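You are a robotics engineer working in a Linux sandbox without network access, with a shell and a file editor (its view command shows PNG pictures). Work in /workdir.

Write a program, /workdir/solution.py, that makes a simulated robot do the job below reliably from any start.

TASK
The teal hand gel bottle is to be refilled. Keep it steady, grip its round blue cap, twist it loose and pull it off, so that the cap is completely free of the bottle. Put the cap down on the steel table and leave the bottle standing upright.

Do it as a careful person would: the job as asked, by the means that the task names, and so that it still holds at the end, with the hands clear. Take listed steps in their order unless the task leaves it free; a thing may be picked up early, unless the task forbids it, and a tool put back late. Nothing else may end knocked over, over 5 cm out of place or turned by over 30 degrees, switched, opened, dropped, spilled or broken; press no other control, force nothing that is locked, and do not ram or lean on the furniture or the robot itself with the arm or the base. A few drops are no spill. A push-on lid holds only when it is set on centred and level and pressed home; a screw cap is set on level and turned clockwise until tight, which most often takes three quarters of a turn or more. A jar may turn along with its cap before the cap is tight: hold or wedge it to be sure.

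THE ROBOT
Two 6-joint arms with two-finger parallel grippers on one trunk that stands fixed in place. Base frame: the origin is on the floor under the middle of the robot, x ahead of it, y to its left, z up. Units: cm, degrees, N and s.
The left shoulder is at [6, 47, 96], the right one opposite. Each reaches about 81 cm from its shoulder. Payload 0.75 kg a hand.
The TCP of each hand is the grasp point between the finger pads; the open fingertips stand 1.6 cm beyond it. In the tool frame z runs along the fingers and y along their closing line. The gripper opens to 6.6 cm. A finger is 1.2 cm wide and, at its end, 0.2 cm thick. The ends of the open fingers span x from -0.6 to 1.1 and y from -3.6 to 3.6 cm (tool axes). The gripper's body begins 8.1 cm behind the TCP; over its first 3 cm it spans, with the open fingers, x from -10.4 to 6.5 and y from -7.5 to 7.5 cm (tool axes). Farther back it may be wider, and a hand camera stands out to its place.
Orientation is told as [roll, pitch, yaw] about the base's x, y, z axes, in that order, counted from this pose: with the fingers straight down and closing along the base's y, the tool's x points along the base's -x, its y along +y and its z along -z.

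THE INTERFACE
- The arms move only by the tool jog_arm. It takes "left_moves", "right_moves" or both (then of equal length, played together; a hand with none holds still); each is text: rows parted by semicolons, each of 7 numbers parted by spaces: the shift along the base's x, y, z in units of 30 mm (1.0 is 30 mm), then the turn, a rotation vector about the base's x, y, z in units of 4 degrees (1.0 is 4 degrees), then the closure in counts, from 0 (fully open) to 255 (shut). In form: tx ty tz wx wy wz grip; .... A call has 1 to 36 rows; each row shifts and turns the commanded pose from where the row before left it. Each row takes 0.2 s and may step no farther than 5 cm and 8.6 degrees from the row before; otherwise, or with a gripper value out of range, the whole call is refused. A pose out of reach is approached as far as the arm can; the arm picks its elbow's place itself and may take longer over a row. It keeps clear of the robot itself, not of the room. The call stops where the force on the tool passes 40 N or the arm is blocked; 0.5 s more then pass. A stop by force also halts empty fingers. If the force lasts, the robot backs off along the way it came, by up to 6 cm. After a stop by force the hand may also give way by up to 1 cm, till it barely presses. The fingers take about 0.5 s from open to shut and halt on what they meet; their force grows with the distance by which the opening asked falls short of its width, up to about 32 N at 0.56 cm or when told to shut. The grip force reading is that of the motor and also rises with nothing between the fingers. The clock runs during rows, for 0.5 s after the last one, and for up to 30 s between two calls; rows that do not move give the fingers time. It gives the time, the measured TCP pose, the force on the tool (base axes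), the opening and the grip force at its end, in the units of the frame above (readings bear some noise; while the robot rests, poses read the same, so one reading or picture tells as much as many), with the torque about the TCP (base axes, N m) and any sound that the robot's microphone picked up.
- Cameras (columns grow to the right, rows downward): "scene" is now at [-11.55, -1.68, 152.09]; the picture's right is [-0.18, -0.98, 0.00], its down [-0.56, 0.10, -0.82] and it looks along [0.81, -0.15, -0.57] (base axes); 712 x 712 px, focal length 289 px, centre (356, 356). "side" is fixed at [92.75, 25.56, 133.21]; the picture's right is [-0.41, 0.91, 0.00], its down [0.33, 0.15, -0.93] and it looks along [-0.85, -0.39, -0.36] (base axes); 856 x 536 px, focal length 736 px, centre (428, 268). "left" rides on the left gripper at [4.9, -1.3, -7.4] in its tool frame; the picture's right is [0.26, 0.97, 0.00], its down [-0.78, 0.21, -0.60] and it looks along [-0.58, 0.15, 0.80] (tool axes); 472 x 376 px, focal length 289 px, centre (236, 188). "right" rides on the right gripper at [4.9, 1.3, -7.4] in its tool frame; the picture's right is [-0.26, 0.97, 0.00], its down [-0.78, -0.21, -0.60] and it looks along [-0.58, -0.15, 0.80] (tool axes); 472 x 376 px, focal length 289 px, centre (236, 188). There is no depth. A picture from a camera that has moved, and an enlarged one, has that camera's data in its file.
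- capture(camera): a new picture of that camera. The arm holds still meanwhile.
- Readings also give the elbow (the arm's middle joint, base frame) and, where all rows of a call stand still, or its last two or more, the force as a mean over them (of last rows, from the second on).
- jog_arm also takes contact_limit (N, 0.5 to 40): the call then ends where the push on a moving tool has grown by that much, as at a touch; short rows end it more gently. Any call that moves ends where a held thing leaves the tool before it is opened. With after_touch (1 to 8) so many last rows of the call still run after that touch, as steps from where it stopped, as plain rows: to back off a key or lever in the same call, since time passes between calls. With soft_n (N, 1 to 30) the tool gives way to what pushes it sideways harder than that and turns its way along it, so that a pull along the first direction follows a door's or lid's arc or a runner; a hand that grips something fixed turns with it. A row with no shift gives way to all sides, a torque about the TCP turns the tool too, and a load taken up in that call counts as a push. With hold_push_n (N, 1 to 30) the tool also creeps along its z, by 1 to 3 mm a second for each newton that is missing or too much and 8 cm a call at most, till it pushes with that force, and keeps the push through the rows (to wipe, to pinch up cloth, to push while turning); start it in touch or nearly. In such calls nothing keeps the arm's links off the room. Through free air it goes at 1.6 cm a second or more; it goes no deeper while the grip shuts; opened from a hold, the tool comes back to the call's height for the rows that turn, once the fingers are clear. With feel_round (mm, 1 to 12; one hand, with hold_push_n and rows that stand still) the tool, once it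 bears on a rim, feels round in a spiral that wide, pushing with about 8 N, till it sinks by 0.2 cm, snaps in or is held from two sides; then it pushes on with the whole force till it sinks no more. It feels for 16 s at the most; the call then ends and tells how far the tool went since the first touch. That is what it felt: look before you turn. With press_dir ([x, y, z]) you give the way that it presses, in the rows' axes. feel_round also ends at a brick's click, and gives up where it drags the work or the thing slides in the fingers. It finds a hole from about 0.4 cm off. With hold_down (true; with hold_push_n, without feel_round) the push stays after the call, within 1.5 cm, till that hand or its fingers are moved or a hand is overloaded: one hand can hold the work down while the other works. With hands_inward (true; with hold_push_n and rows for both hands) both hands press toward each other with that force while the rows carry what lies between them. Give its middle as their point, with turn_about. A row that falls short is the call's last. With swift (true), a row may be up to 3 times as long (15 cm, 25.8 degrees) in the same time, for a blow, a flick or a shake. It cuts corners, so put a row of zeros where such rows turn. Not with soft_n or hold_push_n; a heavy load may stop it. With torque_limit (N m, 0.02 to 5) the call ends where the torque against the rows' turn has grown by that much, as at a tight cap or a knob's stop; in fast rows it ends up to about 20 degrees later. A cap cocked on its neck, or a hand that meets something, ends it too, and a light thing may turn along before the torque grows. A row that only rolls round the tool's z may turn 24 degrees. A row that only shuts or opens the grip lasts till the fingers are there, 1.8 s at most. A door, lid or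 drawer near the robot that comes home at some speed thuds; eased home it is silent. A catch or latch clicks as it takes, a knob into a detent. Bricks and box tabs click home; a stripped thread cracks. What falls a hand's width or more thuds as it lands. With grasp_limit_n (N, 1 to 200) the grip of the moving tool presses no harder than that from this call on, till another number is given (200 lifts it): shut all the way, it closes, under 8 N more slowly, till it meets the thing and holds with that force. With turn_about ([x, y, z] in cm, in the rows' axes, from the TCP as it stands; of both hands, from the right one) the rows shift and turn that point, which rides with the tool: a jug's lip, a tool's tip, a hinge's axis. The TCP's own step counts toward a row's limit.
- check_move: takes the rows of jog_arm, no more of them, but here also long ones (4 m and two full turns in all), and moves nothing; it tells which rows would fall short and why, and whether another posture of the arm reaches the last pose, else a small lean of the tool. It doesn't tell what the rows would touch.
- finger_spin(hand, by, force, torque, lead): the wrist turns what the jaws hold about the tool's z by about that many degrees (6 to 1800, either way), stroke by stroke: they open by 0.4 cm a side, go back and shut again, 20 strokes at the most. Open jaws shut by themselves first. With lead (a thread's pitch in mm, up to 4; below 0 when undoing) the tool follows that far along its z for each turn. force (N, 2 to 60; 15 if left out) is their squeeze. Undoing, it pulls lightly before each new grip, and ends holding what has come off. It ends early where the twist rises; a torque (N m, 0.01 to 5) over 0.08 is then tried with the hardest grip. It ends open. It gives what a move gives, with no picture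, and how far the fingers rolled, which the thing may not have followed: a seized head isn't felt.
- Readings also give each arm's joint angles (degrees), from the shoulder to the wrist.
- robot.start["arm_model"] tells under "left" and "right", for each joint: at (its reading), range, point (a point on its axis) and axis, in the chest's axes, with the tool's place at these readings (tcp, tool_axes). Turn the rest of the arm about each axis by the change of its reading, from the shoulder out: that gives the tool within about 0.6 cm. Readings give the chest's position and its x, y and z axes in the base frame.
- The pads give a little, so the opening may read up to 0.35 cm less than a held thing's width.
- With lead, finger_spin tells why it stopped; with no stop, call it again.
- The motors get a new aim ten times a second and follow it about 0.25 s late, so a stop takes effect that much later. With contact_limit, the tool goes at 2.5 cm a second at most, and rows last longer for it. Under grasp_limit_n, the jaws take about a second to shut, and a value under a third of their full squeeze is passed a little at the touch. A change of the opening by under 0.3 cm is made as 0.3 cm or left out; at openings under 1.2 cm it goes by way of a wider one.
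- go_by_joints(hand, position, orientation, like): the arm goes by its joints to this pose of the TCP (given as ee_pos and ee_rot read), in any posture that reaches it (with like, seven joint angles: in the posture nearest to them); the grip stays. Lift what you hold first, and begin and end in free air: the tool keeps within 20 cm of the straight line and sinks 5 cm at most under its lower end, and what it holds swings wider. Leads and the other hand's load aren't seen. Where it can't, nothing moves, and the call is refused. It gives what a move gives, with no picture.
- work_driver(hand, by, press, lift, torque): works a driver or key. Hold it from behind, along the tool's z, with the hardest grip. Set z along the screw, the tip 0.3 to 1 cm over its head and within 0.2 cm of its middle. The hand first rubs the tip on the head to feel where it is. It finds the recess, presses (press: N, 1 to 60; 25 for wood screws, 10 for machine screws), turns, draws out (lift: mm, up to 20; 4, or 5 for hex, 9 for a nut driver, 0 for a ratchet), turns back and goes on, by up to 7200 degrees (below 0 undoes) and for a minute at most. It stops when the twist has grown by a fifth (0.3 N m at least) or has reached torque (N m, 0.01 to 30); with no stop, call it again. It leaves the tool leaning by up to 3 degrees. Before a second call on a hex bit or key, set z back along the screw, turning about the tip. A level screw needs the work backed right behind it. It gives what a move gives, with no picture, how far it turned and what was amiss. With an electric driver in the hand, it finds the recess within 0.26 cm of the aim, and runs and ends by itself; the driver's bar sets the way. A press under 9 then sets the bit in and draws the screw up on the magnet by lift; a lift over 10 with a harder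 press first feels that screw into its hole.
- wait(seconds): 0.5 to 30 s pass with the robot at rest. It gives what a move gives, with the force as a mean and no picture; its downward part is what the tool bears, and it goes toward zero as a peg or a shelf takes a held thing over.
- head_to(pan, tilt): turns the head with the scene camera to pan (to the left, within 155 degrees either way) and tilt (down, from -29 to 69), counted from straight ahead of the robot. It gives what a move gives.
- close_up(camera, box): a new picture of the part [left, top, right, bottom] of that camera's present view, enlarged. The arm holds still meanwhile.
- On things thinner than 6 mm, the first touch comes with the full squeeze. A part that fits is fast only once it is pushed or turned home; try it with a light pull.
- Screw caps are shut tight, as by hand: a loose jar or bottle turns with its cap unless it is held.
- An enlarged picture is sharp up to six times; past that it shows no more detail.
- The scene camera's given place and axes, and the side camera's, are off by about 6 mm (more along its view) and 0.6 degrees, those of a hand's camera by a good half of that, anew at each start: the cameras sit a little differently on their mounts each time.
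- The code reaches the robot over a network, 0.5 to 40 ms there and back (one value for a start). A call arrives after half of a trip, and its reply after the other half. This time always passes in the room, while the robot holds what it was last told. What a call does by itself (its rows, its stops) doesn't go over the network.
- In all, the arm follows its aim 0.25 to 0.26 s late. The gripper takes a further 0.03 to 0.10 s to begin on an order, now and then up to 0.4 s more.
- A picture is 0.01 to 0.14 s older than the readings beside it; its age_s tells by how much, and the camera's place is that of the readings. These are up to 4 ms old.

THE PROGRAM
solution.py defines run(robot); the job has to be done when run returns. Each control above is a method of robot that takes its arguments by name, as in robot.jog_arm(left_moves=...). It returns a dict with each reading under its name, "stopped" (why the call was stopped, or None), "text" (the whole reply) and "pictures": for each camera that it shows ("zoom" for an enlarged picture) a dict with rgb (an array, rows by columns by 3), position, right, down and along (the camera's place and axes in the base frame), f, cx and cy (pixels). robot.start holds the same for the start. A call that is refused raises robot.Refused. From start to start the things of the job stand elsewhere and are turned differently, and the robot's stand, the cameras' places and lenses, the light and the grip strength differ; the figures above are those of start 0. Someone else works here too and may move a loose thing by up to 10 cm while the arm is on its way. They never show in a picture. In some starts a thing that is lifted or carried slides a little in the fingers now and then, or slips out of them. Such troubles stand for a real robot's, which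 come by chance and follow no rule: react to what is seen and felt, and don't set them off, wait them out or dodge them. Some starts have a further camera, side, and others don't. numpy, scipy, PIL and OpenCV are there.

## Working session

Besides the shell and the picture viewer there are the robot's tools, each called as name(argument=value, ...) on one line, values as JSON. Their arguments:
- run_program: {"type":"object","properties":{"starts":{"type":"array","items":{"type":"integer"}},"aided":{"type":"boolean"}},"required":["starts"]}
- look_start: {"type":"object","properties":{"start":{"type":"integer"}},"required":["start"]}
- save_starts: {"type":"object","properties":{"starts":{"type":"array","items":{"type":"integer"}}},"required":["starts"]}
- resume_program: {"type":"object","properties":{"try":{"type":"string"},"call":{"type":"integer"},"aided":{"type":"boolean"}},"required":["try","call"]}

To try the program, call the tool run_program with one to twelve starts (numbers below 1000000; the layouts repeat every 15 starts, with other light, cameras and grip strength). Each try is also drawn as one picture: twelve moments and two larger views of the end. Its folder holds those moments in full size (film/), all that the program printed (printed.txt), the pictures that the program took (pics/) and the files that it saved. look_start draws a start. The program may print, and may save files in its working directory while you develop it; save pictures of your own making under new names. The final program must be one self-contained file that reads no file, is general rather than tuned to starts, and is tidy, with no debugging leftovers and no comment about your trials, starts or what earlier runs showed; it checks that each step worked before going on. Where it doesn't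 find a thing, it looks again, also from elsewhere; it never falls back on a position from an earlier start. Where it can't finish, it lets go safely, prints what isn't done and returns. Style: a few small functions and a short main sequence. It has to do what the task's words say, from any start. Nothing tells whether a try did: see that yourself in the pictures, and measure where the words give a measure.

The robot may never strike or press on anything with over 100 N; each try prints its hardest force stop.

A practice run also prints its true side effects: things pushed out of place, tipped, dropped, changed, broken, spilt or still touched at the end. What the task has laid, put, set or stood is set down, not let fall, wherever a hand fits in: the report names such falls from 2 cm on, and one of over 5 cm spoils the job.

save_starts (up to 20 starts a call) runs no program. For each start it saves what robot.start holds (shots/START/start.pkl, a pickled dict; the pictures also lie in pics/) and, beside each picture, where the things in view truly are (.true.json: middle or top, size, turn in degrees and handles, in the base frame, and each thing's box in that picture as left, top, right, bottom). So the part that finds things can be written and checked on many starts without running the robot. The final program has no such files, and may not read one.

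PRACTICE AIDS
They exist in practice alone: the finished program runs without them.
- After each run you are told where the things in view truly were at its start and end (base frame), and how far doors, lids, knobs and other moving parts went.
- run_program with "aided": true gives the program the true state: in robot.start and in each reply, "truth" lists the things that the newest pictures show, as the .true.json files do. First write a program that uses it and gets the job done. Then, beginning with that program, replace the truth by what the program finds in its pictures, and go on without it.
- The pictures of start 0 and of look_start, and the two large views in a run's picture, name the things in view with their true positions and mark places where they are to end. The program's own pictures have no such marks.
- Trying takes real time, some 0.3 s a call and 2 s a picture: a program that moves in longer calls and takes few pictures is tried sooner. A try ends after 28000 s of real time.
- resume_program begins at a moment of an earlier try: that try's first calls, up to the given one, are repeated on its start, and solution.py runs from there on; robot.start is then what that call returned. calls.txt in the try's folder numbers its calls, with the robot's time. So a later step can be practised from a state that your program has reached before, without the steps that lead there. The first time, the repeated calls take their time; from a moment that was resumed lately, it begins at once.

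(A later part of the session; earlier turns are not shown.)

View /tmp/ends.png

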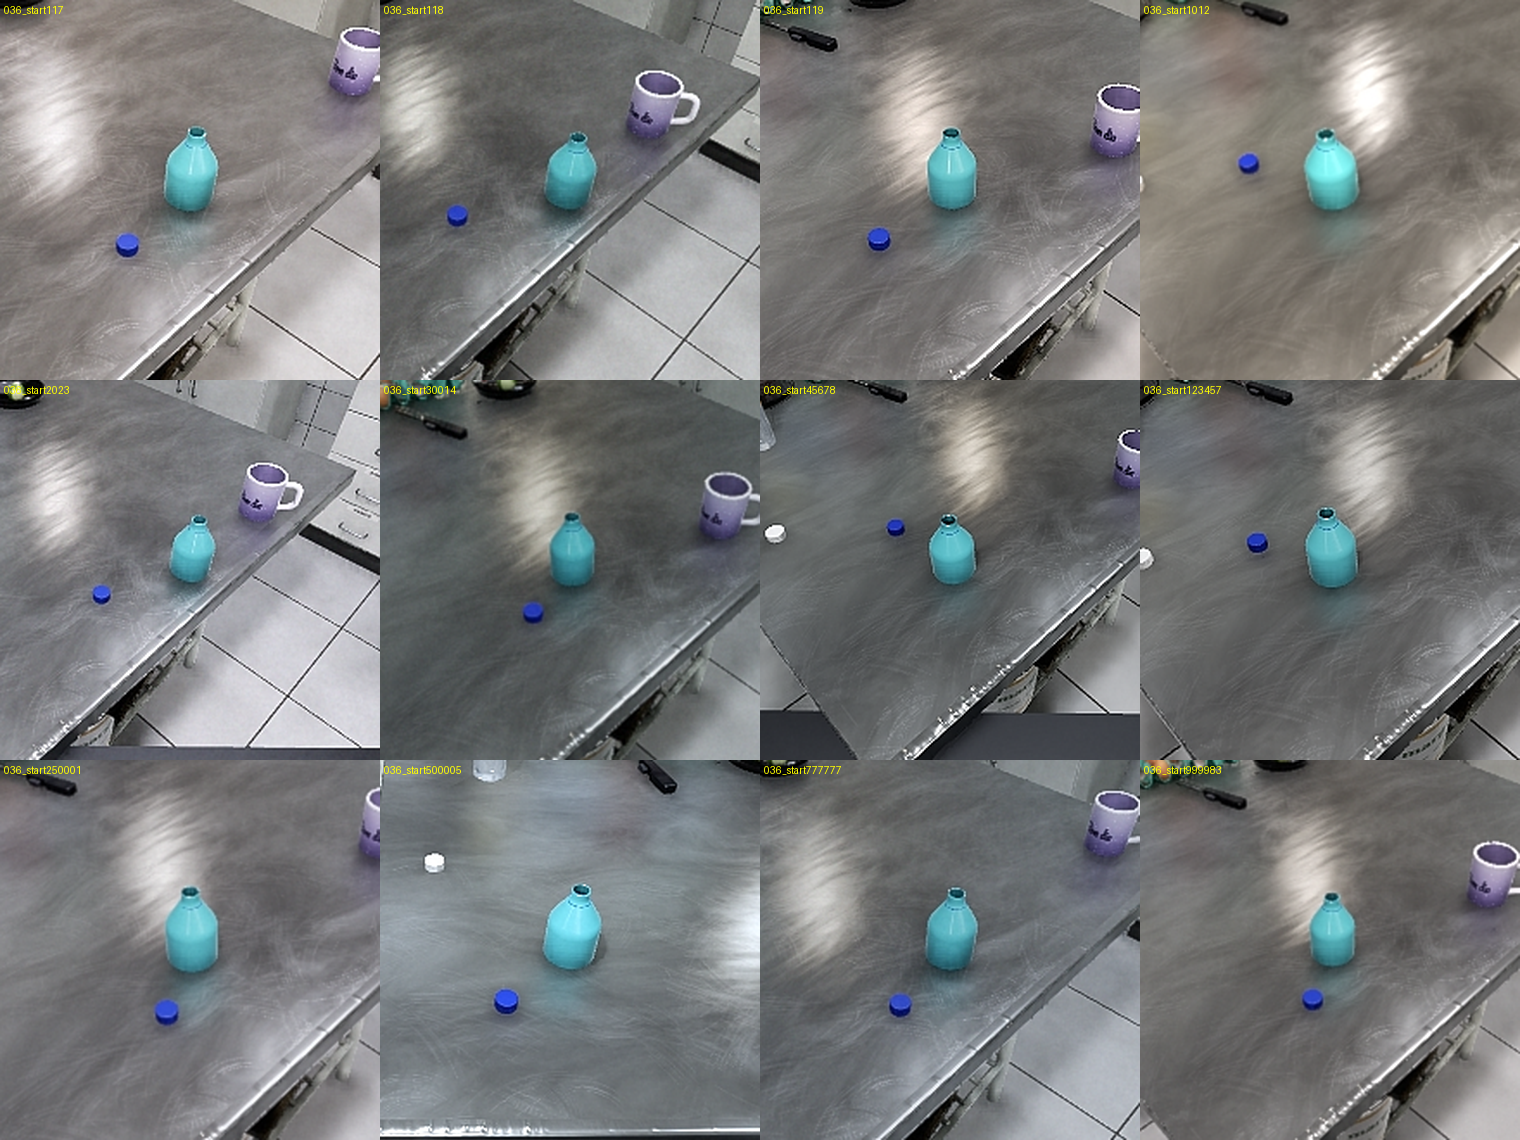

